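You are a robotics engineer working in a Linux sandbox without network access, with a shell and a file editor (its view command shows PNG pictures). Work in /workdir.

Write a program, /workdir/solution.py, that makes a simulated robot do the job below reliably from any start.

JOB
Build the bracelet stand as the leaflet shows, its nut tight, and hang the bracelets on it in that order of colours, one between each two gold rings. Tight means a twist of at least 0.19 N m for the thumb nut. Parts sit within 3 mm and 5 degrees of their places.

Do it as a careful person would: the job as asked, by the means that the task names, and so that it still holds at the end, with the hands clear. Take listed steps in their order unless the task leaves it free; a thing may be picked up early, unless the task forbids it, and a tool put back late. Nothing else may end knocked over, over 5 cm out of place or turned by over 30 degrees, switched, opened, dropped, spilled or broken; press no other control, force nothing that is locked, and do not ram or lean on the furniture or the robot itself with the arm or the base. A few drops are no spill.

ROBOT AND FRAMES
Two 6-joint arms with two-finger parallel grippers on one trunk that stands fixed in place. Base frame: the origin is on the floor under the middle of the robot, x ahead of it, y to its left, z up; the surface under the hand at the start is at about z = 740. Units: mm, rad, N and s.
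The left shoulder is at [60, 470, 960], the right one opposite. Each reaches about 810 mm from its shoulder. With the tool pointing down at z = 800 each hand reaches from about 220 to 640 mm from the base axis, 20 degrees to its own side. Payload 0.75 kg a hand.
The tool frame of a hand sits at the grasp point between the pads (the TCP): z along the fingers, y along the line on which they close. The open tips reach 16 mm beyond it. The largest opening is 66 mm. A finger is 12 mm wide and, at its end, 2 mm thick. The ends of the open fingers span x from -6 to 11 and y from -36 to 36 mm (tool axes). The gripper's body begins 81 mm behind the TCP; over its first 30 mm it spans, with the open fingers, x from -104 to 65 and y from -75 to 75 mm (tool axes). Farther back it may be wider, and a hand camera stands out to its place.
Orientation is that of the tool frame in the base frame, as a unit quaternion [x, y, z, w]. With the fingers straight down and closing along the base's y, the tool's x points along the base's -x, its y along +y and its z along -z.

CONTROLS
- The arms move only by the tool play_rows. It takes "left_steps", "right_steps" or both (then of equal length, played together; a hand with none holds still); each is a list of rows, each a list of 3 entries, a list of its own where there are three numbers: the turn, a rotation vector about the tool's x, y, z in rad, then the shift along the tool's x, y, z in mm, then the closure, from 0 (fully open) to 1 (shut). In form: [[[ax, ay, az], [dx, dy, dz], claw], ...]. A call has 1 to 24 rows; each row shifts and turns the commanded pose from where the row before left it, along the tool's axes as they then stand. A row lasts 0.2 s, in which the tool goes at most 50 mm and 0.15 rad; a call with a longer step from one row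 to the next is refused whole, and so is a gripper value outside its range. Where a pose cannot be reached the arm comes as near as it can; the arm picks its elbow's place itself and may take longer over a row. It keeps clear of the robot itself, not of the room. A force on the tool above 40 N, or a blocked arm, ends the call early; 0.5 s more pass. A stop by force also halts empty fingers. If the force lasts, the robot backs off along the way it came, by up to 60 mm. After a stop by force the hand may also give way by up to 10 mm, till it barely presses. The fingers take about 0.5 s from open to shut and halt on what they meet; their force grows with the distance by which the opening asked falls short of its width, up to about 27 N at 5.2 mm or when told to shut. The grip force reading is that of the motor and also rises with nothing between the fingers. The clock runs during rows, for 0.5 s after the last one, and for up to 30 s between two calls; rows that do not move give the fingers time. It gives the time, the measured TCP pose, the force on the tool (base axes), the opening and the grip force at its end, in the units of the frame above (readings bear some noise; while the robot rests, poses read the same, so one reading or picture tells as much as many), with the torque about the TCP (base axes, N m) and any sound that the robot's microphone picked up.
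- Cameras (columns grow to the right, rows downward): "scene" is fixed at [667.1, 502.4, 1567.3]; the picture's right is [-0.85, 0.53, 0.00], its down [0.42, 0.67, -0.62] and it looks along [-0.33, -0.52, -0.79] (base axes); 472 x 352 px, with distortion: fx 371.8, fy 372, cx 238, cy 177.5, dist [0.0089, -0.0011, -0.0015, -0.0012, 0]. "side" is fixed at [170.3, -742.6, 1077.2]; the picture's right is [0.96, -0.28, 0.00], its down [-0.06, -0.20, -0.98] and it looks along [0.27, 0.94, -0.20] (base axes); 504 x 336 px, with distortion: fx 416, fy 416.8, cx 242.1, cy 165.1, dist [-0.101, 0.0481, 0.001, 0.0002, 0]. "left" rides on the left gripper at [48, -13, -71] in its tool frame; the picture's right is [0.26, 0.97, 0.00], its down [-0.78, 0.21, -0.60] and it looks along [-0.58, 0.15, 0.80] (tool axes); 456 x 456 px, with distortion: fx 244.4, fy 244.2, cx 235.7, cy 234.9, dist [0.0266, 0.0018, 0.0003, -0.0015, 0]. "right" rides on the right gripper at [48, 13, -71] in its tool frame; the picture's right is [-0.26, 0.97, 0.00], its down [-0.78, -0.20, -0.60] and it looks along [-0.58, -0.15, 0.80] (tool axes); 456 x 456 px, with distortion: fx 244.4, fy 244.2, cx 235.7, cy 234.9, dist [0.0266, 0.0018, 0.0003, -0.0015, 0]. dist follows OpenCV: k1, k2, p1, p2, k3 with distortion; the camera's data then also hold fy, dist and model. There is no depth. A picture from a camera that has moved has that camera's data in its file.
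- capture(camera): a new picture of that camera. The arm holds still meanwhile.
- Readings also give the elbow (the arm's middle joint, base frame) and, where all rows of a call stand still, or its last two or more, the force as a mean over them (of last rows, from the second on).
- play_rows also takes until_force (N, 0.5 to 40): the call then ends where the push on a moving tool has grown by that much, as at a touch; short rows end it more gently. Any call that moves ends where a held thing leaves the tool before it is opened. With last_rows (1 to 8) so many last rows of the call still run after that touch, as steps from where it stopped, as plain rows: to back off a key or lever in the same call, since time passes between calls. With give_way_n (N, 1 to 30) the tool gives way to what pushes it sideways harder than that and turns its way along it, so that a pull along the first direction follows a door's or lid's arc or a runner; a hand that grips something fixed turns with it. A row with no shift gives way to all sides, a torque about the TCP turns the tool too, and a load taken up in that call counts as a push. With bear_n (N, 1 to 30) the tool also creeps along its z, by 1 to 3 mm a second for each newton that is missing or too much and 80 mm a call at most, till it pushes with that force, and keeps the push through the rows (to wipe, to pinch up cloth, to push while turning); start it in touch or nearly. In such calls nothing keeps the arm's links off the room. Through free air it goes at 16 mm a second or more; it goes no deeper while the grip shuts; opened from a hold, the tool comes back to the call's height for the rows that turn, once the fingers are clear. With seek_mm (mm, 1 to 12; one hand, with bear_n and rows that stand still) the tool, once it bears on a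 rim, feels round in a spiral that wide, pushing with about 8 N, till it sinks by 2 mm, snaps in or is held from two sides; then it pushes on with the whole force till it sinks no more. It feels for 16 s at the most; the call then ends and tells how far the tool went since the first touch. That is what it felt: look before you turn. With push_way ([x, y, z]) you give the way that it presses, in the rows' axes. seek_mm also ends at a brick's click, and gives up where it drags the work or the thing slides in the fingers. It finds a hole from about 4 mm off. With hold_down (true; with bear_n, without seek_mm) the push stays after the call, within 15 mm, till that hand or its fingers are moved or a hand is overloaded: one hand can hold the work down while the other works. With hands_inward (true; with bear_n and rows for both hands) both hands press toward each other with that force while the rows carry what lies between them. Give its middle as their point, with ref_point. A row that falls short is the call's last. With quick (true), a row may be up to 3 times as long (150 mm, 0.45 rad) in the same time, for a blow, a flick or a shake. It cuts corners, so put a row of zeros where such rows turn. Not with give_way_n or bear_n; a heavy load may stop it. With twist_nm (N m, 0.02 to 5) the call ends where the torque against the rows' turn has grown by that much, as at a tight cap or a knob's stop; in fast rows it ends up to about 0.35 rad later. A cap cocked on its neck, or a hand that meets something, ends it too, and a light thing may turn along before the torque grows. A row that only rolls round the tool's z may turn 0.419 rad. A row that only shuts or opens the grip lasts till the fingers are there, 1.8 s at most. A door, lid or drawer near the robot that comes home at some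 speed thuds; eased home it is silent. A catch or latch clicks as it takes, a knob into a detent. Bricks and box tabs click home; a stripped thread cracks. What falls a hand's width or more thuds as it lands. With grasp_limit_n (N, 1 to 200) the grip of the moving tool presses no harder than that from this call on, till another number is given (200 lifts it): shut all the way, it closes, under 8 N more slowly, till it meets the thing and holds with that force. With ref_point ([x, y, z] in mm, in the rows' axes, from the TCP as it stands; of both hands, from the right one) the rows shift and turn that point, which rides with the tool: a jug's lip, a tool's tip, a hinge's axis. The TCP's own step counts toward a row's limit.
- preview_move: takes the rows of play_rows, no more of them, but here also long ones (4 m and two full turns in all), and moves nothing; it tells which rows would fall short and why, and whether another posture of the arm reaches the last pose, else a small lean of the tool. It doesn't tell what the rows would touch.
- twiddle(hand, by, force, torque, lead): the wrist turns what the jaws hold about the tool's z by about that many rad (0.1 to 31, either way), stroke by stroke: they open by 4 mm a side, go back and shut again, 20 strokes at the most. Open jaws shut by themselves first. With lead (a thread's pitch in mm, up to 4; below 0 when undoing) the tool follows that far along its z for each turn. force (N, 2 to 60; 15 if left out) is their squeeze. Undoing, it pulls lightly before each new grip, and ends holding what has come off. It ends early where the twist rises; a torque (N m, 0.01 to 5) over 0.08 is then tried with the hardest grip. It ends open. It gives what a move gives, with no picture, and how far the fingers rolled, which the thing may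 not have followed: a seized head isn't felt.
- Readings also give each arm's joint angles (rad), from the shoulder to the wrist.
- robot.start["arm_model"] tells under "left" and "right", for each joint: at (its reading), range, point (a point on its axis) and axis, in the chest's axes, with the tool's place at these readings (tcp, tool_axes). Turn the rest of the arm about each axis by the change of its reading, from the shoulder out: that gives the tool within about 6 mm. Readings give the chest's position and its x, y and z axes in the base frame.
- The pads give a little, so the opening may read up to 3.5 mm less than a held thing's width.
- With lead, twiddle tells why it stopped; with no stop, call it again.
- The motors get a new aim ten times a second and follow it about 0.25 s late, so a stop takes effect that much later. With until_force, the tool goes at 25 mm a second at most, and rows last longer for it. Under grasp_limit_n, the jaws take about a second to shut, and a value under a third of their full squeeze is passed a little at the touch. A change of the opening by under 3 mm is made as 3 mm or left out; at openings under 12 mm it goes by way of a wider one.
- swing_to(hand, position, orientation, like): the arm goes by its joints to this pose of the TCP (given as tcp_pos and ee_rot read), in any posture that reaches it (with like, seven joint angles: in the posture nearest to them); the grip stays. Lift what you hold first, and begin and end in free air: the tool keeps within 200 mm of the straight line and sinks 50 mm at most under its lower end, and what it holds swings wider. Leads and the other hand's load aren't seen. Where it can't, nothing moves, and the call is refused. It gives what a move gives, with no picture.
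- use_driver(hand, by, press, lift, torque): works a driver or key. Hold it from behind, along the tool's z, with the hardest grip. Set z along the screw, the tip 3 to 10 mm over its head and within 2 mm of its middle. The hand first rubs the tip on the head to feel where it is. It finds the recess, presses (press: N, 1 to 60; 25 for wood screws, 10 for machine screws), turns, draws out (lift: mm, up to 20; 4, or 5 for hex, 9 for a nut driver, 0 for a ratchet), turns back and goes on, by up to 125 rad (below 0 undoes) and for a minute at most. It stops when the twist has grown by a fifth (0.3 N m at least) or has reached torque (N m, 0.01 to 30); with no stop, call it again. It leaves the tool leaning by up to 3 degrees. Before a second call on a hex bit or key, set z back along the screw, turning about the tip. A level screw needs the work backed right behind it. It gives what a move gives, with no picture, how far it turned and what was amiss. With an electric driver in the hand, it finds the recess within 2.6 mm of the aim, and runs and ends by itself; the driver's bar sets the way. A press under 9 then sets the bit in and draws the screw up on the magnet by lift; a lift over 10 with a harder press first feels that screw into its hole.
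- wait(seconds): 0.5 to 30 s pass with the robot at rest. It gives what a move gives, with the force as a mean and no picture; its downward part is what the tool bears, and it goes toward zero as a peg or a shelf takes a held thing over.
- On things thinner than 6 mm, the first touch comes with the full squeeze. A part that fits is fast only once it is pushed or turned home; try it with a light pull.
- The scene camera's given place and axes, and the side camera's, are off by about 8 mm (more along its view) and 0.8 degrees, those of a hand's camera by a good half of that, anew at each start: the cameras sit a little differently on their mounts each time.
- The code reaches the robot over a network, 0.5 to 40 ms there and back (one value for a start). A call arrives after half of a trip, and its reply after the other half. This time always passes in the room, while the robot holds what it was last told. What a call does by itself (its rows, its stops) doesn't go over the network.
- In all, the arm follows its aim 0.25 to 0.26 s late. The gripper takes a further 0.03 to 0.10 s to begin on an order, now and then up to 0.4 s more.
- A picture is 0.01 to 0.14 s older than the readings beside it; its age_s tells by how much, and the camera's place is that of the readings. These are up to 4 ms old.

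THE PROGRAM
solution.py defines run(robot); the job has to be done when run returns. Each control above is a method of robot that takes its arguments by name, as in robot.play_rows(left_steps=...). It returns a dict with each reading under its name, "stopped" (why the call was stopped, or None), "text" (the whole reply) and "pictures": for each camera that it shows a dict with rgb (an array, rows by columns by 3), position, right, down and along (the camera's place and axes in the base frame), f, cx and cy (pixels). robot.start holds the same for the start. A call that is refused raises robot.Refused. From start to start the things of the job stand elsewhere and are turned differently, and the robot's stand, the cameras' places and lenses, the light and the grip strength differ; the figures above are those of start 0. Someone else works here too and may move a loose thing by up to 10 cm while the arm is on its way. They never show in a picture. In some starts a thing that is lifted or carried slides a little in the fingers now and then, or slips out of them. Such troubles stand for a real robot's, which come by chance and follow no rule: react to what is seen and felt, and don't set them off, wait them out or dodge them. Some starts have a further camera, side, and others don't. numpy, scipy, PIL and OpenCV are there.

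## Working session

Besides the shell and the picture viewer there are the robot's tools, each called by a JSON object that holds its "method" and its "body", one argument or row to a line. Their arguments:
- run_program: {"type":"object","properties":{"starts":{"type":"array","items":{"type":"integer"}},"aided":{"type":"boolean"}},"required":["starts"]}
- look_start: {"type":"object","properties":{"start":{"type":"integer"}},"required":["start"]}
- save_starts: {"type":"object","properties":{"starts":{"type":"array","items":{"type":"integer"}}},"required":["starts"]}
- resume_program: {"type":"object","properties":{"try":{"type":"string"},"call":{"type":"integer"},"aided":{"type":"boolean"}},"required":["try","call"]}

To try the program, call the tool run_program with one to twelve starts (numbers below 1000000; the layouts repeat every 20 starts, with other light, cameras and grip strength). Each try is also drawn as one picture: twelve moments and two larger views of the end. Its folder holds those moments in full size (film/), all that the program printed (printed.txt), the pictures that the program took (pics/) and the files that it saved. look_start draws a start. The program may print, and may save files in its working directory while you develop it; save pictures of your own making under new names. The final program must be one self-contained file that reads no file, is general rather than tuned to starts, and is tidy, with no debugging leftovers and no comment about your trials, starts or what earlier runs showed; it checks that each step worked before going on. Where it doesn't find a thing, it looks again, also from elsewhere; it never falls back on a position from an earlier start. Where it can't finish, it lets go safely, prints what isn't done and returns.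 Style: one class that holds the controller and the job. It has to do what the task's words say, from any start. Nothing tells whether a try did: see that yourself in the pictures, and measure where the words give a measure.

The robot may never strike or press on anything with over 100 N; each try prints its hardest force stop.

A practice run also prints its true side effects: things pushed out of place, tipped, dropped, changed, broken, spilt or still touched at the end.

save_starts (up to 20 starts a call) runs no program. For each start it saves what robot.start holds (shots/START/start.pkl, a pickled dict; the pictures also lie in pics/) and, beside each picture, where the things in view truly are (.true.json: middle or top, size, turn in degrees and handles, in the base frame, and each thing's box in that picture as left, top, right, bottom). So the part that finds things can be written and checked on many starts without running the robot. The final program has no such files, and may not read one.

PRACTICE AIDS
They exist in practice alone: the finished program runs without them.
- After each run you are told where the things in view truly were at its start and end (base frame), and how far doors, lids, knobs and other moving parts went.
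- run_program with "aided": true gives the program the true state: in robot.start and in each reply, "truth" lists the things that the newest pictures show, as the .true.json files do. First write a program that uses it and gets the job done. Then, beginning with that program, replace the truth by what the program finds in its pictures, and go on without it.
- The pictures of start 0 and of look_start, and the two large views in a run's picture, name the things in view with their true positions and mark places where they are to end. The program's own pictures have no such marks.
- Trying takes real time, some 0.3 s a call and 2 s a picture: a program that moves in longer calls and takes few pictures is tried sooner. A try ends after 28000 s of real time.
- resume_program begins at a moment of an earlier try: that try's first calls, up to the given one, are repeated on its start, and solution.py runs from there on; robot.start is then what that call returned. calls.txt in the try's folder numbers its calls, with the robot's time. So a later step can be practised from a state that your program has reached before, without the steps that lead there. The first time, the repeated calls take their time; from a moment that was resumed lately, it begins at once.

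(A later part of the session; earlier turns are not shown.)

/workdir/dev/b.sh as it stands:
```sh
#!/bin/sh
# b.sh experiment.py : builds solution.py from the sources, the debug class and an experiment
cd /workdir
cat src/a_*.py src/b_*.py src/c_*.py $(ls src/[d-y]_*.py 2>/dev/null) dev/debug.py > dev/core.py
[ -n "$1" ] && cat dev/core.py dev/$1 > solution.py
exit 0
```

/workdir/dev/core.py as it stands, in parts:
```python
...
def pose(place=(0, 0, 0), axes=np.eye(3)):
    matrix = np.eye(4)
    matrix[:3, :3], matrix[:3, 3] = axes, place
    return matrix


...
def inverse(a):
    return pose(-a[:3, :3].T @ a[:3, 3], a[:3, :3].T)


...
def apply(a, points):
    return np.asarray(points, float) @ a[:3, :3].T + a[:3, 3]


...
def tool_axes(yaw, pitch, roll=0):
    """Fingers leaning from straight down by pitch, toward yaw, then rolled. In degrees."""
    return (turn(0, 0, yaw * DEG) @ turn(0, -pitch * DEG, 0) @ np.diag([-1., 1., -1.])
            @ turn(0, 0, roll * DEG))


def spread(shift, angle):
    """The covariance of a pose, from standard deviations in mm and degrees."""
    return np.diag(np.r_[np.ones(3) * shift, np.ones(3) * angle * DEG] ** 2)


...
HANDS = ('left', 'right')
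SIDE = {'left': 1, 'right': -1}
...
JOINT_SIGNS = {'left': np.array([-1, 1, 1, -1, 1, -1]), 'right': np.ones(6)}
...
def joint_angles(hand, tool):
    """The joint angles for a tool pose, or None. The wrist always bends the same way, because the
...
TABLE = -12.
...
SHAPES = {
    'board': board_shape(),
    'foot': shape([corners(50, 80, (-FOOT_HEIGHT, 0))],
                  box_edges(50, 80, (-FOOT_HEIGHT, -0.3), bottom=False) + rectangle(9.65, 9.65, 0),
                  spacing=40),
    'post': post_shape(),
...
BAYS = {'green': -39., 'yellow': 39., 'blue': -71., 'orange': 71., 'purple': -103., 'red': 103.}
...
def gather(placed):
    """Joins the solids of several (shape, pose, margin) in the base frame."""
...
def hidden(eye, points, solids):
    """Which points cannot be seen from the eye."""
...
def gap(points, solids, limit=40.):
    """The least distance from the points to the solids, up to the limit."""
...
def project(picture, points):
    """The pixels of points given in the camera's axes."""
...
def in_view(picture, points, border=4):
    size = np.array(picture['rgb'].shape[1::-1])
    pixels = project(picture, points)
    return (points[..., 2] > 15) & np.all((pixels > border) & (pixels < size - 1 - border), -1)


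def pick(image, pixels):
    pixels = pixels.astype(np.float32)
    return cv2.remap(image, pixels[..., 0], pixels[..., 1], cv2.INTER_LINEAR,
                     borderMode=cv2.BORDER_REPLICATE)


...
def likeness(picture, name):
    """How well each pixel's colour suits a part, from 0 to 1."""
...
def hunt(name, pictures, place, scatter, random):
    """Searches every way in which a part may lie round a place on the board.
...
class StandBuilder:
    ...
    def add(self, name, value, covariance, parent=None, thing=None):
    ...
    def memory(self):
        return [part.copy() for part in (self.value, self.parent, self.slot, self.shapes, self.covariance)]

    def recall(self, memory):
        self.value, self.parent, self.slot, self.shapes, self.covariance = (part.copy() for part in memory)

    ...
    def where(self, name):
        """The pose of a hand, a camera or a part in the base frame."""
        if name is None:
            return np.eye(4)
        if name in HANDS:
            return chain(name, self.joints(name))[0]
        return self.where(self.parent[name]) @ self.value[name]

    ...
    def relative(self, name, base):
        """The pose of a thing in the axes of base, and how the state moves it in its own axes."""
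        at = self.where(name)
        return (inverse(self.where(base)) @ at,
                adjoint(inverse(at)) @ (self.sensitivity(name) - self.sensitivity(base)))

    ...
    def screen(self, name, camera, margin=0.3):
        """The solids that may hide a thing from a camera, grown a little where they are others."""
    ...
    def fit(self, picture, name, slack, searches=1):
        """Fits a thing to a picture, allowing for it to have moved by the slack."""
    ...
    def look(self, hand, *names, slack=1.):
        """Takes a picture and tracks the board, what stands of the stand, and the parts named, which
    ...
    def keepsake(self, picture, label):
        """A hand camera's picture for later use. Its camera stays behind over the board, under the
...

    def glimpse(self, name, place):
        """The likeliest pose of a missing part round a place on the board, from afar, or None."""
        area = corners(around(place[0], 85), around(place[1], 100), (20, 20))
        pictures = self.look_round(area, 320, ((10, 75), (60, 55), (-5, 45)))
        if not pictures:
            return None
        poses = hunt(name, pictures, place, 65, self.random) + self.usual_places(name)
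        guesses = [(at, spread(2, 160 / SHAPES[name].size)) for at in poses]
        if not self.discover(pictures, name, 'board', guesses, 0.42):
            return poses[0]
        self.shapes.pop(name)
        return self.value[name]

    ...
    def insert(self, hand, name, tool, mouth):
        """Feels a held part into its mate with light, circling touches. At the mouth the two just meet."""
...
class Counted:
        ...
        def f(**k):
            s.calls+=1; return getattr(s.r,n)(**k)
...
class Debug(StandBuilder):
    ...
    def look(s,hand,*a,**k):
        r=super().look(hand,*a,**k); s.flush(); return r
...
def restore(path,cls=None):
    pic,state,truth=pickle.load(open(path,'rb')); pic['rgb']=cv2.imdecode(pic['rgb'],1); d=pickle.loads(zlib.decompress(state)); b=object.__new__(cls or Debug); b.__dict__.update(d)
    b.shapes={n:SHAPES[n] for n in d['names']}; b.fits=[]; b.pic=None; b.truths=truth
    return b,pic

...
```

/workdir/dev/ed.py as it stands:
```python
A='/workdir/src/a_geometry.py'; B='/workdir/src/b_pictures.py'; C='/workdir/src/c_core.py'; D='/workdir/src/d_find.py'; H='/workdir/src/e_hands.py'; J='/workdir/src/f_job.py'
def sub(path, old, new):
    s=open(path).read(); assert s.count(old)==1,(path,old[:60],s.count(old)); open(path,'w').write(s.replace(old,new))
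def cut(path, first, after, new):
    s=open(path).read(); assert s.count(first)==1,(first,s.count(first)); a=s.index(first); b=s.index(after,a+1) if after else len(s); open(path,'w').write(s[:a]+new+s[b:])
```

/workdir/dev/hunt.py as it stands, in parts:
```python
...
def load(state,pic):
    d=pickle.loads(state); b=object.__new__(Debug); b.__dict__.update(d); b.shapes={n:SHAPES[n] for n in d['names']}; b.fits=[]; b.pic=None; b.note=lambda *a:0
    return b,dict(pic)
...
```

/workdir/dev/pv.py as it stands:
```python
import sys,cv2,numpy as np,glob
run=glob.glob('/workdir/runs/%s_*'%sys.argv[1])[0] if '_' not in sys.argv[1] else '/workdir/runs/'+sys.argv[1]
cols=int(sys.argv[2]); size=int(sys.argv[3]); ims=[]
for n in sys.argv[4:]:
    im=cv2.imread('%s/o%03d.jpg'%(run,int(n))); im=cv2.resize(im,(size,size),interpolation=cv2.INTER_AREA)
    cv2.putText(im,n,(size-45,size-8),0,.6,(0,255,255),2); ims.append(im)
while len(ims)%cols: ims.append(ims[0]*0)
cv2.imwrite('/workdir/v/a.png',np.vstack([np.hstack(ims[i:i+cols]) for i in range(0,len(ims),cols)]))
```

{"method": "run_program", "body": {
  "starts": [0,1,3,6,9,10],
  "aided": true
}}

```text
start 0: the program ran to its end; ended at 459 s after 156 calls; force stops 1, the hardest at 40 N; side effects: none; picture: runs/043_start0/film.png
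truly, at the start (base frame, mm): square post middle [538.0, -175.0, 846.0], turned -90.0 degrees; square sleeve middle [461.0, 324.0, 760.0], turned 131.0 degrees; velvet bar middle [330.0, 35.0, 780.0], turned -90.0 degrees; bead bracelet middle [427.0, 230.0, 792.0], turned -171.0 degrees; bead bracelet middle [427.0, -210.0, 792.0], turned -171.0 degrees; bead bracelet middle [427.0, -110.0, 792.0], turned -171.0 degrees; bead bracelet middle [427.0, 280.0, 792.0], turned -171.0 degrees; bead bracelet middle [427.0, 180.0, 792.0], turned -171.0 degrees; bead bracelet middle [427.0, -160.0, 792.0], turned -171.0 degrees; thumb nut middle [535.0, 260.0, 760.0], turned 90.0 degrees; bracelet board middle [435.0, 35.0, 761.0], turned -90.0 degrees; marble foot middle [495.0, 35.0, 765.0], turned -90.0 degrees; bracelet stand leaflet middle [714.0, -20.0, 873.0], turned -85.0 degrees
truly, at the end (base frame, mm): square post middle [483.0, 30.0, 850.0], turned -92.0 degrees; square sleeve middle [482.0, 28.0, 901.0], turned -156.0 degrees; velvet bar middle [318.0, 35.0, 780.0], turned -92.0 degrees; bead bracelet middle [422.0, 227.0, 792.0], turned -92.0 degrees; bead bracelet middle [407.0, -213.0, 792.0], turned -92.0 degrees; bead bracelet middle [414.0, -112.0, 792.0], turned -171.0 degrees; bead bracelet middle [423.0, 277.0, 792.0], turned -92.0 degrees; bead bracelet middle [420.0, 177.0, 792.0], turned -92.0 degrees; bead bracelet middle [407.0, -165.0, 792.0], turned 61.0 degrees; thumb nut middle [531.0, 253.0, 760.0], turned 88.0 degrees; oil vial middle [445.0, -645.0, 774.0], turned -90.0 degrees
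{'sleeve': 52, 'bar': 24}
DROP sleeve [ 64.   2. 266.]
[226] the sleeve is not where it should be ['play:2141', 'play:1110', 'check_grips:1119']
[341] there is no room to take the sleeve ['fetch:1733', 'pick_up:1666', 'take:1626']
[400] stopped in row 1 (right hand): the force on the tool passed its limit at 40 N (the readings are from after the stop); the commanded pose is now the measured one ['set_opening:1198', 'play:2141', 'play:1112']
[414] the sleeve lies where no hand can take it ['bring:1787', 'fetch:1733', 'pick_up:1663']
[423] the sleeve lies where no hand can take it ['bring:1787', 'fetch:1733', 'pick_up:1663']
[432] the sleeve lies where no hand can take it ['bring:1787', 'fetch:1733', 'pick_up:1663']
[441] the sleeve lies where no hand can take it ['bring:1787', 'fetch:1733', 'pick_up:1663']
[450] the sleeve lies where no hand can take it ['bring:1787', 'fetch:1733', 'pick_up:1663']
Stopped: the sleeve lies where no hand can take it. Not done: mounting the sleeve, mounting the bar, screwing the nut tight, hanging the green bracelet, hanging the yellow bracelet, hanging the blue bracelet, hanging the orange bracelet, hanging the purple bracelet, hanging the red bracelet, looking the stand over.
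cpu 148.46651065700001

start 1: the program ran to its end; ended at 344 s after 157 calls; force stops 0; side effects: none; picture: runs/043_start1/film.png
truly, at the start (base frame, mm): square post middle [638.0, -175.0, 846.0], turned -90.0 degrees; square sleeve middle [370.0, 42.0, 748.0], turned 132.0 degrees; velvet bar middle [430.0, 35.0, 780.0], turned -90.0 degrees; bead bracelet middle [527.0, 230.0, 792.0], turned -178.0 degrees; bead bracelet middle [527.0, -210.0, 792.0], turned -178.0 degrees; bead bracelet middle [527.0, -110.0, 792.0], turned -178.0 degrees; bead bracelet middle [527.0, 280.0, 792.0], turned -178.0 degrees; bead bracelet middle [527.0, 180.0, 792.0], turned -178.0 degrees; bead bracelet middle [527.0, -160.0, 792.0], turned -178.0 degrees; thumb nut middle [631.0, 245.0, 760.0], turned -30.0 degrees; bracelet board middle [535.0, 35.0, 761.0], turned -90.0 degrees; marble foot middle [595.0, 35.0, 765.0], turned -90.0 degrees
truly, at the end (base frame, mm): square post middle [596.0, 36.0, 850.0], turned -90.0 degrees; square sleeve middle [370.0, 42.0, 748.0], turned 132.0 degrees; velvet bar middle [431.0, 36.0, 780.0], turned -90.0 degrees; bead bracelet middle [528.0, 232.0, 792.0], turned -90.0 degrees; bead bracelet middle [528.0, -208.0, 792.0], turned -90.0 degrees; bead bracelet middle [528.0, -108.0, 792.0], turned -90.0 degrees; bead bracelet middle [528.0, 282.0, 792.0], turned -90.0 degrees; bead bracelet middle [528.0, 182.0, 792.0], turned -90.0 degrees; bead bracelet middle [528.0, -158.0, 792.0], turned -90.0 degrees; thumb nut middle [632.0, 246.0, 760.0], turned -30.0 degrees
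{'post': 37, 'bar': 56}
DROP post [59.  0. 37.]
[144] a place is out of reach ['move:1194', 'trace:1181', 'reaching:157']
[167] a place is out of reach ['move:1194', 'trace:1181', 'reaching:157']
[191] a place is out of reach ['move:1194', 'trace:1181', 'reaching:157']
[216] a place is out of reach ['move:1194', 'trace:1181', 'reaching:157']
[241] a place is out of reach ['move:1194', 'trace:1181', 'reaching:157']
[267] a place is out of reach ['move:1194', 'trace:1181', 'reaching:157']
[292] a place is out of reach ['move:1194', 'trace:1181', 'reaching:157']
[316] a place is out of reach ['move:1194', 'trace:1181', 'reaching:157']
Stopped: a place is out of reach. Not done: mounting the post, mounting the sleeve, mounting the bar, screwing the nut tight, hanging the green bracelet, hanging the yellow bracelet, hanging the blue bracelet, hanging the orange bracelet, hanging the purple bracelet, hanging the red bracelet, looking the stand over.
cpu 72.304335032

start 3: the program ran to its end; ended at 701 s after 271 calls; force stops 0; side effects: none; picture: runs/043_start3/film.png
truly, at the start (base frame, mm): square post middle [538.0, -175.0, 846.0], turned -90.0 degrees; square sleeve middle [521.0, 312.0, 760.0], turned 178.0 degrees; velvet bar middle [330.0, 35.0, 780.0], turned -90.0 degrees; bead bracelet middle [427.0, 230.0, 792.0], turned -172.0 degrees; bead bracelet middle [427.0, -210.0, 792.0], turned -172.0 degrees; bead bracelet middle [427.0, -110.0, 792.0], turned -172.0 degrees; bead bracelet middle [427.0, 280.0, 792.0], turned -172.0 degrees; bead bracelet middle [427.0, 180.0, 792.0], turned -172.0 degrees; bead bracelet middle [427.0, -160.0, 792.0], turned -172.0 degrees; thumb nut middle [535.0, 260.0, 760.0], turned 90.0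 degrees; bracelet board middle [435.0, 35.0, 761.0], turned -90.0 degrees; marble foot middle [495.0, 35.0, 765.0], turned -90.0 degrees; bracelet stand leaflet middle [712.0, -48.0, 873.0], turned -84.0 degrees
truly, at the end (base frame, mm): square post middle [495.0, 35.0, 850.0], turned -90.0 degrees; square sleeve middle [495.0, 35.0, 786.0], turned -90.0 degrees; velvet bar middle [495.0, 35.0, 913.0], turned -90.0 degrees; bead bracelet middle [427.0, 229.0, 792.0], turned 90.0 degrees; bead bracelet middle [427.0, -211.0, 792.0], turned 90.0 degrees; bead bracelet middle [427.0, -111.0, 792.0], turned 90.0 degrees; bead bracelet middle [427.0, 279.0, 792.0], turned 90.0 degrees; bead bracelet middle [427.0, 179.0, 792.0], turned 90.0 degrees; bead bracelet middle [427.0, -161.0, 792.0], turned 90.0 degrees; thumb nut middle [589.0, 64.0, 748.0], turned 7.0 degrees
{'nut': 43, 'green': 36, 'yellow': 34}
DROP nut [ 63.   4. 225.]
[416] the nut is not where it should be ['play:2141', 'play:1110', 'check_grips:1119']
[546] there is no room to take the nut ['fetch:1733', 'pick_up:1666', 'take:1626']
[595] there is no room to take the nut ['fetch:1733', 'pick_up:1666', 'take:1626']
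[607] the nut lies where no hand can take it ['bring:1787', 'fetch:1733', 'pick_up:1663']
[629] the nut lies where no hand can take it ['bring:1787', 'fetch:1733', 'pick_up:1663']
[647] the nut lies where no hand can take it ['bring:1787', 'fetch:1733', 'pick_up:1663']
[663] the nut lies where no hand can take it ['bring:1787', 'fetch:1733', 'pick_up:1663']
[682] the nut lies where no hand can take it ['bring:1787', 'fetch:1733', 'pick_up:1663']
Stopped: the nut lies where no hand can take it. Not done: screwing the nut tight, hanging the green bracelet, hanging the yellow bracelet, hanging the blue bracelet, hanging the orange bracelet, hanging the purple bracelet, hanging the red bracelet, looking the stand over.
cpu 262.62552066899997

start 6: the program ran to its end; ended at 509 s after 241 calls; force stops 0; side effects: none; picture: runs/043_start6/film.png
truly, at the start (base frame, mm): square post middle [538.0, -125.0, 846.0], turned -90.0 degrees; square sleeve middle [586.0, -31.0, 755.0], turned -93.0 degrees; velvet bar middle [330.0, 85.0, 780.0], turned -90.0 degrees; bead bracelet middle [427.0, 280.0, 792.0], turned 179.0 degrees; bead bracelet middle [427.0, -160.0, 792.0], turned 179.0 degrees; bead bracelet middle [427.0, -60.0, 792.0], turned 179.0 degrees; bead bracelet middle [427.0, 330.0, 792.0], turned 179.0 degrees; bead bracelet middle [427.0, 230.0, 792.0], turned 179.0 degrees; bead bracelet middle [427.0, -110.0, 792.0], turned 179.0 degrees; thumb nut middle [535.0, 310.0, 760.0], turned 90.0 degrees; bracelet board middle [435.0, 85.0, 761.0], turned -90.0 degrees; marble foot middle [495.0, 85.0, 765.0], turned -90.0 degrees; bracelet stand leaflet middle [719.0, 97.0, 873.0], turned -90.0 degrees
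truly, at the end (base frame, mm): square post middle [495.0, 85.0, 850.0], turned 0.0 degrees; square sleeve middle [495.0, 85.0, 786.0], turned -90.0 degrees; velvet bar middle [495.0, 85.0, 913.0], turned -90.0 degrees; bead bracelet middle [427.0, 281.0, 792.0], turned -90.0 degrees; bead bracelet middle [427.0, -159.0, 792.0], turned -90.0 degrees; bead bracelet middle [427.0, -62.0, 791.0], turned 90.0 degrees; bead bracelet middle [427.0, 331.0, 792.0], turned -90.0 degrees; bead bracelet middle [427.0, 231.0, 792.0], turned -90.0 degrees; bead bracelet middle [427.0, -109.0, 792.0], turned -90.0 degrees; thumb nut middle [535.0, 310.0, 760.0], turned 90.0 degrees; marble foot middle [495.0, 85.0, 765.0], turned -90.0 degrees; bracelet board middle [435.0, 85.0, 761.0], turned -90.0 degrees; bracelet stand leaflet middle [719.0, 97.0, 873.0], turned -90.0 degrees
{'sleeve': 8, 'bar': 17}
DROP sleeve [ 151. -116.   27.]
[142] the sleeve is not where it should be ['play:2141', 'play:1110', 'check_grips:1119']
DROP bar [-69. -13. 111.]
[339] the bar is not where it should be ['play:2141', 'play:1110', 'check_grips:1119']
enough
cpu 126.811170439

start 9: the program ran to its end; ended at 406 s after 206 calls; force stops 0; side effects: none; picture: runs/043_start9/film.png
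truly, at the start (base frame, mm): square post middle [588.0, -175.0, 846.0], turned -90.0 degrees; square sleeve middle [463.0, 138.0, 760.0], turned 78.0 degrees; velvet bar middle [380.0, 35.0, 780.0], turned -90.0 degrees; bead bracelet middle [477.0, 230.0, 792.0], turned -175.0 degrees; bead bracelet middle [477.0, -210.0, 792.0], turned -175.0 degrees; bead bracelet middle [477.0, -110.0, 792.0], turned -175.0 degrees; bead bracelet middle [477.0, 280.0, 792.0], turned -175.0 degrees; bead bracelet middle [477.0, 180.0, 792.0], turned -175.0 degrees; bead bracelet middle [477.0, -160.0, 792.0], turned -175.0 degrees; thumb nut middle [572.0, 267.0, 760.0], turned -85.0 degrees; bracelet board middle [485.0, 35.0, 761.0], turned -90.0 degrees; marble foot middle [545.0, 35.0, 765.0], turned -90.0 degrees; bracelet stand leaflet middle [771.0, 33.0, 873.0], turned -93.0 degrees
truly, at the end (base frame, mm): square post middle [545.0, 35.0, 850.0], turned -90.0 degrees; square sleeve middle [545.0, 35.0, 786.0], turned -180.0 degrees; velvet bar middle [545.0, 35.0, 913.0], turned -90.0 degrees; bead bracelet middle [477.0, 231.0, 792.0], turned -90.0 degrees; bead bracelet middle [477.0, -209.0, 792.0], turned -90.0 degrees; bead bracelet middle [477.0, -109.0, 792.0], turned -90.0 degrees; bead bracelet middle [477.0, 281.0, 792.0], turned -90.0 degrees; bead bracelet middle [477.0, 181.0, 792.0], turned -90.0 degrees; bead bracelet middle [477.0, -159.0, 792.0], turned -90.0 degrees; thumb nut middle [572.0, 267.0, 760.0], turned -85.0 degrees
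{'post': 46, 'bar': 51}
DROP post [60. -0. 26.]
DROP bar [ 58.  -2. 203.]
[320] the bar is not where it should be ['play:2141', 'play:1110', 'check_grips:1119']
enough
cpu 97.01100129800001

start 10: the program ran to its end; ended at 393 s after 210 calls; force stops 0; side effects: none; picture: runs/043_start10/film.png
truly, at the start (base frame, mm): square post middle [538.0, -175.0, 846.0], turned -90.0 degrees; square sleeve middle [523.0, -130.0, 760.0], turned -167.0 degrees; velvet bar middle [330.0, 35.0, 780.0], turned -90.0 degrees; bead bracelet middle [427.0, 230.0, 792.0], turned -90.0 degrees; bead bracelet middle [427.0, -210.0, 792.0], turned -91.0 degrees; bead bracelet middle [427.0, -110.0, 792.0], turned -91.0 degrees; bead bracelet middle [427.0, 280.0, 792.0], turned -90.0 degrees; bead bracelet middle [427.0, 180.0, 792.0], turned -90.0 degrees; bead bracelet middle [427.0, -160.0, 792.0], turned -91.0 degrees; thumb nut middle [543.0, 244.0, 760.0], turned 48.0 degrees; bracelet board middle [435.0, 35.0, 761.0], turned -90.0 degrees; marble foot middle [495.0, 35.0, 765.0], turned -90.0 degrees; bracelet stand leaflet middle [732.0, 46.0, 873.0], turned -99.0 degrees
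truly, at the end (base frame, mm): square post middle [494.0, 34.0, 850.0], turned -90.0 degrees; square sleeve middle [494.0, 34.0, 786.0], turned 180.0 degrees; velvet bar middle [330.0, 35.0, 780.0], turned -90.0 degrees; bead bracelet middle [427.0, 231.0, 792.0], turned -90.0 degrees; bead bracelet middle [427.0, -209.0, 792.0], turned -90.0 degrees; bead bracelet middle [427.0, -109.0, 792.0], turned -90.0 degrees; bead bracelet middle [427.0, 281.0, 792.0], turned -90.0 degrees; bead bracelet middle [427.0, 181.0, 792.0], turned -90.0 degrees; bead bracelet middle [427.0, -159.0, 792.0], turned -90.0 degrees; thumb nut middle [543.0, 244.0, 760.0], turned 48.0 degrees; marble foot middle [494.0, 34.0, 765.0], turned -90.0 degrees; bracelet board middle [435.0, 35.0, 761.0], turned -90.0 degrees; bracelet stand leaflet middle [732.0, 46.0, 873.0], turned -99.0 degrees
{'post': 22, 'sleeve': 19}
DROP post [ 76. -40.  48.]
DROP sleeve [ 100. -215.  170.]
[224] the sleeve is not where it should be ['play:2141', 'play:1110', 'check_grips:1119']
enough
cpu 97.262895118
```

```bash
cd /workdir; sed -n '/DROP/,$p' runs/043_start0/log.txt | grep -v "MARK\|  move" | cut -c1-200 | head -30
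```

```text
[ 223.1] DROP sleeve [64.07, 1.75, 266.28, -0.39, 0.47, 90.07]
[ 226.1] TROUBLE sleeve the sleeve is not where it should be ['mount:1827', 'lower:1804', 'bring:1791', 'travel:1264', 'follow:2202', 'set_opening:1198', 'play:2141', 'play:1110', 'check_grips:1119']
[ 249.6]   pic 41 left  board:0.67/130/2,2 foot:0.88/68/2,2 post:0.53/41/1,1
[ 253.3]   pic 42 left  board:0.58/83/6,6 foot:0.88/54/1,1 post:0.56/36/3,3
[ 258.3]   pic 43 left  board:0.78/136/0,0 foot:0.87/64/0,0 post:0.63/33/7,7
[ 266.6] NOT FOUND sleeve  [(3.3, [0.56, 0.48, 0.43], [214.0, -132.0, 17.0], [0.3, 0.9, -0.3]), (3.27, [0.47, 0.5, 0.44], [188.0, -124.0, 26.0], [-0.8, -0.1, -0.5])]
[ 298.9]   pic 44 right 
[ 302.6]   pic 45 right board:0.63/37/5,5 foot:0.92/36/1,1
[ 307.3]   pic 46 right 
[ 315.3] FOUND sleeve [192.97, -152.09, 27.32, 8.44, -127.02, 0.86] [(3.54, [0.57, 0.45, 0.28], [190.0, -148.0, 28.0], [-0.8, -0.1, -0.6]), (3.41, [0.55, 0.44, 0.27], [190.0, -148.0, 28.0], [0.8, 0.1,
[ 315.3] PICK sleeve right -41.4 [ 5.2 -0.8 -8.5] [192.97, -152.09, 27.32, 8.44, -127.02, 0.86]
[ 341.2]   pic 47 right board:0.79/28/0,0 sleeve:0.60/23/41,7
[ 341.2] TROUBLE sleeve there is no room to take the sleeve ['mount:1827', 'lower:1804', 'bring:1787', 'fetch:1733', 'pick_up:1666', 'take:1626']
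[ 354.3] PICK sleeve right -14.3 [ 5.9 -0.4 -8.1] [188.73, -154.36, 22.69, 0.07, -132.17, 5.11]
[ 370.4]   pic 48 right board:0.69/43/0,0 sleeve:0.60/19/18,18
[ 373.3]   pic 49 right board:0.57/32/3,3 sleeve:0.51/27/99,16
[ 377.2]   pic 50 right board:0.98/21/0,0 sleeve:0.25/26/0,0 sleeve:0.41/37/0,0 board:0.99/21/0,0 board:0.99/21/0,0 sleeve:0.57/31/86,15
[ 386.2]   pic 51 right board:0.99/22/0,0 sleeve:0.23/25/0,0 sleeve:0.23/23/0,0 board:0.99/22/0,0 board:0.99/22/0,0 sleeve:0.54/24/75,9
[ 393.4]   pic 52 right board:0.50/11/14,14 sleeve:0.34/37/0,0 sleeve:0.21/21/0,0 board:0.47/11/5,5 board:0.80/19/5,5 sleeve:0.58/26/180,12
[ 399.3]   TEXT the right wrist leant on something, up to 21 N
[ 400.0]   TEXT stopped in row 1 (right hand): the force on the tool passed its limit at 40 N (the readings are from after the stop); the commanded pose is now the measured one
[ 400.0] TROUBLE sleeve stopped in row 1 (right hand): the force on the tool passed its limit at 40 N (the readings are from after the stop); the commanded pose is now the measured one ['mount:1827', 
[ 405.2]   TEXT the right wrist leant on something, up to 19 N
[ 411.1]   TEXT the right wrist leant on something, up to 19 N
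[ 414.6] TROUBLE sleeve the sleeve lies where no hand can take it ['mount:1827', 'lower:1804', 'bring:1787', 'fetch:1733', 'pick_up:1663']
[ 423.7] TROUBLE sleeve the sleeve lies where no hand can take it ['mount:1827', 'lower:1804', 'bring:1787', 'fetch:1733', 'pick_up:1663']
[ 432.2] TROUBLE sleeve the sleeve lies where no hand can take it ['mount:1827', 'lower:1804', 'bring:1787', 'fetch:1733', 'pick_up:1663']
[ 441.0] TROUBLE sleeve the sleeve lies where no hand can take it ['mount:1827', 'lower:1804', 'bring:1787', 'fetch:1733', 'pick_up:1663']
[ 450.3] TROUBLE sleeve the sleeve lies where no hand can take it ['mount:1827', 'lower:1804', 'bring:1787', 'fetch:1733', 'pick_up:1663']
```

```bash
cd /workdir; python dev/pv.py 043_start0 3 400 41 42 43 44 45 50
```

```text
(no output)
```

View /workdir/v/a.png

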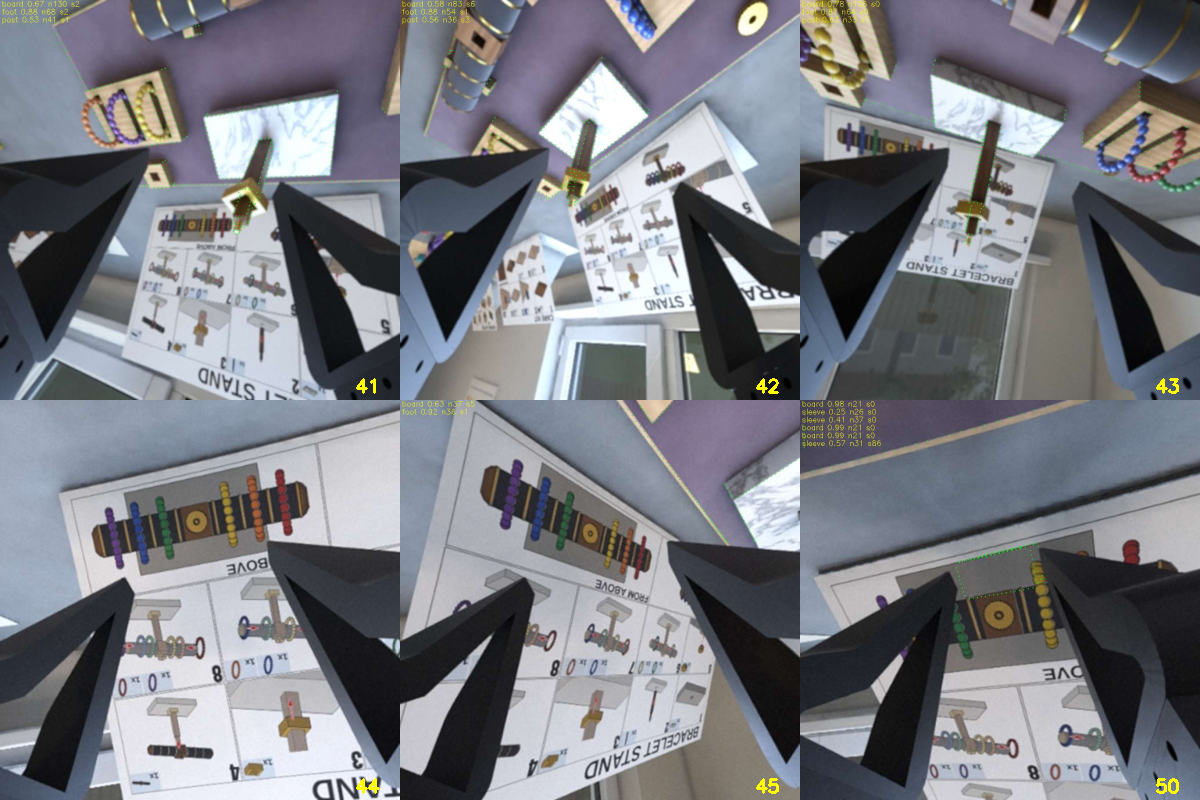

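```bash
cd /workdir; grep -c "leant" runs/*/log.txt | grep -v ":0"; sed -n '/DROP/,$p' runs/043_start3/log.txt | grep -v "MARK\|  move\|  pic" | cut -c1-200 | head -9; for s in 6 9 10; do sed -n '/DROP/,$p' runs/043_start$s/log.txt | grep "FOUND\|PICK\|TURN\|OVER" | grep -v HOVER | cut -c1-120; done
```

```text
runs/043_start0/log.txt:3
[ 413.5] DROP nut [63.09, 4.42, 224.58, 0.76, -0.02, 59.74]
[ 416.6] TROUBLE nut the nut is not where it should be ['tighten:1927', 'start_nut:1848', 'bring:1791', 'travel:1264', 'follow:2202', 'set_opening:1198', 'play:2141', 'play:1110', 'check_grips:1119']
[ 459.8] NOT FOUND nut  [(1.49, [0.46, 0.37], [-95.0, 0.0, -1.0], [1.0, -0.0, -0.1]), (1.32, [0.21, 0.29, 0.17], [61.0, -0.0, 194.0], [0.0, 0.0, 1.0])]
[ 503.2] FOUND nut [-93.15, -1.25, 2.36, -42.68, 50.52, -73.31] [(2.89, [0.43, 0.32, 0.44], [-93.0, 2.0, 4.0], [0.9, -0.0, 0.5]), (2.82, [0.43, 0.31, 0.42], [-93.0, 2.0, 4.0], [0.9, -0.0, 0.5])]
[ 503.2] PICK nut right -18.9 [ -0.5   0.  -10. ] [-93.15, -1.25, 2.36, -42.68, 50.52, -73.31]
[ 546.6] TROUBLE nut there is no room to take the nut ['tighten:1927', 'start_nut:1848', 'bring:1787', 'fetch:1733', 'pick_up:1666', 'take:1626']
[ 563.4] PICK nut left -45.3 [  0.4  -0.1 -10. ] [-92.43, -1.7, 2.04, -48.53, 56.35, -70.74]
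[ 595.5] TROUBLE nut there is no room to take the nut ['tighten:1927', 'start_nut:1848', 'bring:1787', 'fetch:1733', 'pick_up:1666', 'take:1626']
[ 607.7] TROUBLE nut the nut lies where no hand can take it ['tighten:1927', 'start_nut:1848', 'bring:1787', 'fetch:1733', 'pick_up:1663']
[ 181.6] FOUND sleeve [152.9, -120.74, 1.23, -0.57, -154.0, -0.45] [(4.16, [0.69, 0.73], [152.0, -120.0, -0.0], [-0.5, 0
[ 220.6] FOUND sleeve [153.35, -121.11, 2.65, -0.5, -152.29, 0.17] [(6.08, [0.68, 0.66, 0.61], [153.0, -121.0, 1.0], [-0
[ 220.6] PICK sleeve right -7.2 [ 3.1  6.1 -7.3] [153.35, -121.11, 2.65, -0.5, -152.29, 0.17]
[ 254.2] TURN sleeve right 4.3 width 44.2 yaw 0
[ 301.3] PICK bar left 9.5 [ 5.3 -0.  -8.5] [-105.0, 0.0, 28.0, 0.0, 0.0, 0.0]
[ 332.9] TURN bar left 13.9 width 38.9 yaw 0
[ 383.3] NOT FOUND bar  [(3.93, [0.44, 0.39, 0.38], [-7.0, -6.0, 31.0], [1.0, 0.0, 0.0]), (3.82, [0.41, 0.36, 0.42], [-1
[ 430.4] FOUND bar [-9.4, -5.86, 33.22, 170.93, 1.11, -26.34] [(5.69, [0.5, 0.51, 0.52], [-9.0, -6.0, 32.0], [0.3, 0.1, 
[ 430.4] PICK bar left 13.0 [ 3.8 -1.  -9.2] [-9.4, -5.86, 33.22, 170.93, 1.11, -26.34]
[ 461.8] TURN bar left 14.5 width 38.9 yaw 0
[ 128.8] FOUND sleeve [-21.74, 103.08, 7.95, -0.02, 0.05, -102.08] [(1.56, [0.57], [-20.0, 102.0, 8.0], [0.0, 0.0, 1.0])
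[ 128.8] PICK sleeve left -9.0 [ 2.5 -0.5 -9.7] [-21.74, 103.08, 7.95, -0.02, 0.05, -102.08]
[ 150.8] TURN sleeve left -inf width 5.8 yaw 0
[ 179.7] FOUND sleeve [-106.85, 197.04, 7.91, 0.1, 0.02, 179.58] [(1.55, [0.53], [-101.0, 195.0, 8.0], [0.0, 0.0, 1.0]),
[ 179.7] PICK sleeve left 11.2 [ 7.9 -0.  -6.2] [-106.85, 197.04, 7.91, 0.1, 0.02, 179.58]
[ 201.9] TURN sleeve left 13.4 width 31.1 yaw 0
[ 261.9] PICK bar left 9.5 [ 5.3  0.  -8.5] [-105.0, -0.0, 28.0, 0.0, 0.0, 0.0]
[ 292.0] TURN bar left 13.9 width 38.9 yaw 0
[ 365.0] FOUND bar [59.89, -0.0, 161.88, 0.07, 0.05, -0.34] [(4.04, [0.55, 0.53], [61.0, -0.0, 168.0], [-0.0, 0.0, 1.0])
[ 406.4] FOUND bar [60.46, 0.95, 161.35, 0.67, 180.0, -0.02] [(4.38, [0.57, 0.59], [60.0, -0.0, 162.0], [-0.0, 0.0, -1.0
[ 186.9] FOUND sleeve [88.41, -165.07, 8.0, -0.05, 0.07, 12.5] [(1.47, [0.51], [92.0, -165.0, 8.0], [0.0, 0.0, 1.0]), (1
[ 186.9] PICK sleeve right -8.7 [-1.5  6.8 -7.2] [88.41, -165.07, 8.0, -0.05, 0.07, 12.5]
[ 211.6] TURN sleeve right -4.7 width 31.3 yaw 0
[ 265.6] FOUND sleeve [99.96, -214.76, 29.57, -0.59, 1.97, -166.97] [(6.35, [0.61, 0.65, 0.79], [101.0, -214.0, 28.0], [
[ 306.5] FOUND sleeve [99.75, -214.61, 29.64, 140.83, -111.19, -0.29] [(5.4, [0.5, 0.66, 0.63], [100.0, -215.0, 30.0], [
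[ 306.5] PICK sleeve right 9.0 [-1.9  7.6 -6.2] [99.75, -214.61, 29.64, 140.83, -111.19, -0.29]
[ 345.9] TURN sleeve right 10.1 width 31.3 yaw 0
```

```bash
cd /workdir; python - <<'E'
exec(open('/workdir/dev/ed.py').read())
sub(D,"    def glimpse(",'''    def support(self, name, at):
        """How far a missing part at a pose on the board would float above (or, below 0, stick in)
        the table and the things known."""
        points = apply(at, SHAPES[name].points)
        solids = gather([(thing, self.relative(other, 'board')[0], 0) for other, thing in self.shapes.items()
                         if other != name])
        return min(gap(points, solids), points[:, 2].min() - TABLE)

    def colouring(self, picture, name):
        """How well the colours at a part's place in a picture suit it, from 0 to 1."""
        thing, camera = SHAPES[name], self.where(picture['camera'])
        points = apply(self.where(name), thing.beads if name in BAYS else thing.points * 0.85)
        points = points[~hidden(camera[:3, 3], points, self.screen(name, picture['camera']))]
        seen = apply(inverse(camera), points)
        seen = seen[in_view(picture, seen)]
        return pick(likeness(picture, name), project(picture, seen)[None]).mean() if len(seen) else 0

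    def glimpse(''')
E
sh dev/b.sh; cat > dev/rounds.py <<'E'
import sys; sys.path.insert(0,'/workdir/dev')
from core import *
os.chdir('/workdir/v')
def load_round(run,ns):
    pics=[]
    for k,n in enumerate(ns):
        b,pic=restore('/workdir/runs/%s/p%03d.pkl'%(run,n)); b.note=lambda *a:0; b.capture=lambda c:pic; b.flush=lambda:0
        b.look(pic['camera'].split()[0]); pics.append(b.keepsake(pic,'view %d'%k))
    return b,pics
E
for s in 3 6 9 10; do sed -n '/DROP/,$p' runs/043_start$s/log.txt | grep -v "  move" | grep -B3 "FOUND" | cut -c10-48 | tr '\n' '|' | sed 's/ *\(board\|foot\)[^|]*//g'; echo; done
```

```text
  pic 115 left|  pic 116 left|  pic 117 left|NOT FOUND nut  [(1.49, [0.46, 0.37], [-|  pic 118 left|  pic 119 left|  pic 120 left|FOUND nut [-93.15, -1.25, 2.36, -42.68,|
MARK trouble_sleeve1 call 77|  pic 37 right|  pic 38 right|FOUND sleeve [152.9, -120.74, 1.23, -0.|  pic 39 right|  pic 40 right|  pic 41 right|FOUND sleeve [153.35, -121.11, 2.65, -0||  pic 77 right|  pic 78 right|  pic 79 right|NOT FOUND bar  [(3.93, [0.44, 0.39, 0.3||  pic 81 right|  pic 82 right|  pic 83 scene|FOUND bar [-9.4, -5.86, 33.22, 170.93, |
LEFT post [0.12, -0.41, -20.77, 0.3, 0.|MARK post call 65|  pic 34 left|FOUND sleeve [-21.74, 103.08, 7.95, -0.||  pic 41 left|  pic 42 left|  pic 43 left|FOUND sleeve [-106.85, 197.04, 7.91, 0.||MARK trouble_bar1 call 185|  pic 93 right|  pic 94 right|FOUND bar [59.89, -0.0, 161.88, 0.07, 0|  pic 95 right|  pic 96 right post:0.49/27/3,3|FOUND bar [60.46, 0.95, 161.35, 0.67, 1|
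LEFT post [-0.21, -0.83, -20.45, 0.01, |MARK post call 112|  pic 62 right|FOUND sleeve [88.41, -165.07, 8.0, -0.0||  pic 68 right|  pic 69 right|  pic 70 right|FOUND sleeve [99.96, -214.76, 29.57, -0|  pic 71 right|  pic 72 right|  pic 73 right|FOUND sleeve [99.75, -214.61, 29.64, 14|
```

```bash
cd /workdir; cat > dev/t16.py <<'E'
from rounds import *
R=[('043_start0',[41,42,43],(64,2),65),('043_start0',[44,45,46],(200,-140),18),('043_start3',[115,116,117],(63,4),65),('043_start3',[118,119,120],(-93,0),18),
   ('043_start6',[39,40,41],(152,-120),18),('043_start6',[77,78,79],(-69,-13),65),('043_start10',[68,69,70],(100,-215),65),('043_start10',[71,72,73],(100,-215),18)]
out=[]
for run,ns,place,sc in R[int(sys.argv[1])::2]:
    b,pics=load_round(run,ns); m=b.memory()
    for name in ('nut','sleeve','yellow','orange','purple','post'):
        b.recall(m); known=b.relative(name,'board')[0] if name in b.shapes else None
        b.shapes.pop(name,None); m2=b.memory()
        poses=hunt(name,pics,np.array(place),sc,b.random)[:10]+([known] if known is not None else [])
        for k,at in enumerate(poses):
            b.recall(m2); b.add(name,at,spread(2,160/SHAPES[name].size),'board',SHAPES[name])
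            fits=[b.fit(p,name,0) for p in pics]
            out.append((run,ns[0],sc,name,k,at,known is not None and norm((at-known)[:3,3])<8,[(f.share,f.count) if f else (0,0) for f in fits],[b.colouring(p,name) for p in pics],b.support(name,at)))
pickle.dump(out,open('t16_%s.pkl'%sys.argv[1],'wb'))
E
cd dev; timeout 570 python t16.py 0 & timeout 570 python t16.py 1; wait; ls ../v/t16*
```

```text
../v/t16_0.pkl
../v/t16_1.pkl
```

```bash
cd /workdir/v; cat > ../dev/t17.py <<'E'
import pickle,numpy as np,itertools
np.set_printoptions(suppress=True,precision=2)
O=pickle.load(open('t16_0.pkl','rb'))+pickle.load(open('t16_1.pkl','rb'))
for key,g in itertools.groupby(O,key=lambda o:o[:4]):
    g=[o for o in g if sorted(s for s,c in o[7])[1]>.38 or o[6] and max(o[8])>0]
    g.sort(key=lambda o:-sum(s*c**.3 for s,c in o[7])); seen=[]
    for o in g:
        if any(np.linalg.norm(o[5][:3,3]-p)<15 for p in seen): continue
        if len(seen)>=2 and not o[6]: continue
        seen.append(o[5][:3,3])
        print(key[0][9:],key[2],key[3][:3],'K' if o[6] else ' ',*o[5][:3,3].round().astype(int),'|',*['%d'%(s*100) for s,c in o[7]],'|',*['%d'%(c*100) for c in o[8]],'| %.0f'%o[9])
E
python ../dev/t17.py | column -c 160
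```

```text
bash: column: command not found
Exception ignored on flushing sys.stdout:
BrokenPipeError: [Errno 32] Broken pipe
```

```bash
cd /workdir/v; python ../dev/t17.py | awk '{k=$1" "$2; if(k!=p) printf "\n%s:\n",k; p=k; $1="";$2=""; print}' | cut -c3- | sed 's/ | /|/g'
```

```text
65:
nut 224 -135 22|64 63 0|0 0 0|20
nut 216 -144 31|61 61 0|0 0 0|30
sle 193 -150 23|50 55 0|0 0 0|16
sle 188 -122 27|49 53 0|0 0 0|19
pos K 60 0 6|50 54 0|0 0 0|-12

65:
sle K 61 0 34|50 61 0|0 0 0|-0
pos K 61 0 6|70 76 0|0 0 0|-14
pos 1 76 -4|53 57 0|0 0 0|-6

 65:
nut 102 -213 32|48 44 0|0 0 0|-5
sle 101 -215 29|59 64 0|50 87 0|-3

65:
nut -92 1 1|60 57 0|0 0 0|-6
nut -120 0 -2|57 52 0|0 0 0|-6
sle 9 -52 35|45 38 0|0 0 0|-7

 18:
sle 100 -215 30|51 65 0|78 99 0|-1
```

```bash
cd /workdir/dev; python - <<'E'
s=open('rounds.py').read()
s=s.replace("    return b,pics","""    for h in HANDS: b.reading[h+'_joint angles']=np.insert(joint_angles(h,pose((300,340*SIDE[h],1060),tool_axes(-20*SIDE[h],25)))*JOINT_SIGNS[h],2,0)
    return b,pics""")
open('rounds.py','w').write(s)
E
timeout 575 python t16.py 0 & timeout 575 python t16.py 1; wait; cd ../v;  python ../dev/t17.py | awk '{k=$1" "$2; if(k!=p) printf "  run %s:\n",k; p=k; $1="";$2=""; print}' | cut -c3- | sed 's/ | /|/g'
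```

```text
run 0 65:
nut 217 -159 30|59 48 49|0 0 0|27
nut 216 -144 31|62 61 36|0 0 0|30
nut K 99 225 8|0 65 65|0 0 0|-0
sle 203 -148 44|51 47 33|9 0 36|35
sle 165 126 9|41 39 24|0 0 0|0
ora 196 -124 44|40 39 16|0 0 0|27
pos K 60 0 6|50 54 65|0 0 0|-12
run 3 65:
sle K 61 0 34|50 61 62|0 0 0|-0
yel 188 -148 29|43 40 24|0 0 0|4
pos K 61 0 6|70 76 77|0 0 0|-14
pos 2 70 -5|56 33 38|0 0 0|-6
run 6 18:
sle 154 -121 2|55 64 61|95 99 60|-1
run 10 65:
nut 103 -213 31|51 42 49|0 0 0|-7
sle 102 -214 29|55 62 78|41 79 45|-4
yel K -8 -145 40|42 34 39|0 0 0|-14
ora K -8 -245 40|47 24 39|0 0 0|-14
pur K -8 -195 40|47 35 54|0 0 0|-14
pur 185 -135 49|40 39 21|0 0 0|29
run 0 18:
nut 222 -159 30|40 40 46|0 0 0|27
sle 228 -161 29|70 47 47|0 0 31|22
sle 209 -151 33|55 48 26|0 0 2|26
pos 217 -218 39|37 42 54|0 0 0|40
pos 212 -245 11|37 48 40|0 0 0|9
run 3 18:
nut -93 1 3|43 32 42|0 0 0|-6
sle K 61 0 34|75 6 70|0 0 0|-0
pos K 61 0 6|64 17 68|0 0 0|-14
run 6 65:
nut -92 1 1|61 57 41|0 0 0|-6
nut -120 0 -2|57 52 27|0 0 0|-6
nut K 100 225 8|18 61 44|0 0 0|-0
sle -2 -45 46|58 34 71|0 0 0|5
sle 17 -50 25|57 37 57|0 0 0|-13
sle K 59 0 34|58 11 65|0 0 0|-0
pos K 60 0 6|64 2 71|0 0 0|-12
run 10 18:
nut 112 -210 14|38 33 94|0 0 0|-11
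sle 100 -214 30|50 65 62|74 96 82|-0
```

```bash
cd /workdir; python - <<'E'
exec(open('/workdir/dev/ed.py').read())
cut(D,"    def colouring(","    def glimpse(",'''    def colouring(self, picture, name, at):
        """How well the colours in a picture suit a missing part at a pose on the board, from 0 to 1."""
        thing, camera = SHAPES[name], self.where(picture['camera'])
        points = apply(self.where('board') @ at, thing.beads if name in BAYS else thing.points * 0.9)
        seen = apply(inverse(camera), points)
        seen = seen[in_view(picture, seen) & ~hidden(camera[:3, 3], points, self.screen(name, picture['camera']))]
        return pick(likeness(picture, name), project(picture, seen)[None]).mean() if len(seen) else 0

''')
E
sh dev/b.sh; cat > dev/t18.py <<'E'
from rounds import *
import itertools
for f in ('t16_0.pkl','t16_1.pkl'):
    O=pickle.load(open(f,'rb')); out=[]
    for (run,n),g in itertools.groupby(O,key=lambda o:o[:2]):
        b,pics=load_round(run,[n,n+1,n+2]); m=b.memory()
        for o in g:
            b.recall(m); b.shapes.pop(o[3],None); out.append(o[:8]+([b.colouring(p,o[3],o[5]) for p in pics],o[9]))
    pickle.dump(out,open(f,'wb'))
E
cd dev; python t18.py; cd ../v;  python ../dev/t17.py | grep -v pos | awk '{k=$1" "$2; if(k!=p) printf "  run %s:\n",k; p=k; $1="";$2=""; print}' | cut -c3- | sed 's/ | /|/g'
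```

```text
run 0 65:
nut 217 -159 30|59 48 49|29 22 34|27
nut 216 -144 31|62 61 36|32 23 13|30
nut K 99 225 8|0 65 65|0 49 0|-0
sle 203 -148 44|51 47 33|23 12 23|35
sle 165 126 9|41 39 24|0 0 0|0
yel K -8 -145 40|29 16 31|85 26 46|-14
ora 196 -124 44|40 39 16|25 14 11|27
ora K -8 -245 40|36 4 0|60 0 0|-14
pur K -8 -195 40|40 9 0|5 0 0|-14
run 3 65:
sle K 61 0 34|50 61 62|36 53 21|-0
yel K -8 -145 40|29 8 49|84 14 58|-14
yel 188 -148 29|43 40 24|19 2 15|4
pur K -8 -195 40|32 4 29|17 0 27|-14
run 6 18:
sle 154 -121 2|55 64 61|89 81 62|-1
run 10 65:
nut 103 -213 31|51 42 49|54 81 42|-7
sle 102 -214 29|55 62 78|46 61 23|-4
yel K -8 -145 40|42 34 39|70 68 53|-14
ora K -8 -245 40|47 24 39|40 81 48|-14
pur K -8 -195 40|47 35 54|27 19 29|-14
pur 185 -135 49|40 39 21|1 0 0|29
run 0 18:
nut 222 -159 30|40 40 46|39 35 45|27
sle 228 -161 29|70 47 47|12 14 21|22
sle 209 -151 33|55 48 26|41 23 36|26
run 3 18:
nut -93 1 3|43 32 42|0 0 1|-6
sle K 61 0 34|75 6 70|63 1 40|-0
yel K -8 -145 40|10 37 4|0 53 0|-14
ora K -8 -245 40|0 45 9|0 63 0|-14
pur K -8 -195 40|0 44 1|0 0 0|-14
run 6 65:
nut -92 1 1|61 57 41|0 0 0|-6
nut -120 0 -2|57 52 27|0 0 0|-6
nut K 100 225 8|18 61 44|0 39 47|-0
sle -2 -45 46|58 34 71|3 0 0|5
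sle 17 -50 25|57 37 57|2 0 0|-13
sle K 59 0 34|58 11 65|40 0 53|-0
yel K -8 -145 40|21 41 27|46 100 48|-14
ora K -8 -245 40|31 0 32|72 0 55|-14
pur K -8 -195 40|18 0 31|13 0 10|-14
run 10 18:
nut 112 -210 14|38 33 94|83 83 100|-11
nut K 108 209 8|0 65 0|0 37 43|0
sle 100 -214 30|50 65 62|33 77 59|-0
yel K -8 -145 40|0 23 34|0 88 59|-14
ora K -8 -245 40|0 0 26|0 0 92|-14
pur K -8 -195 40|0 26 31|0 41 20|-14
```

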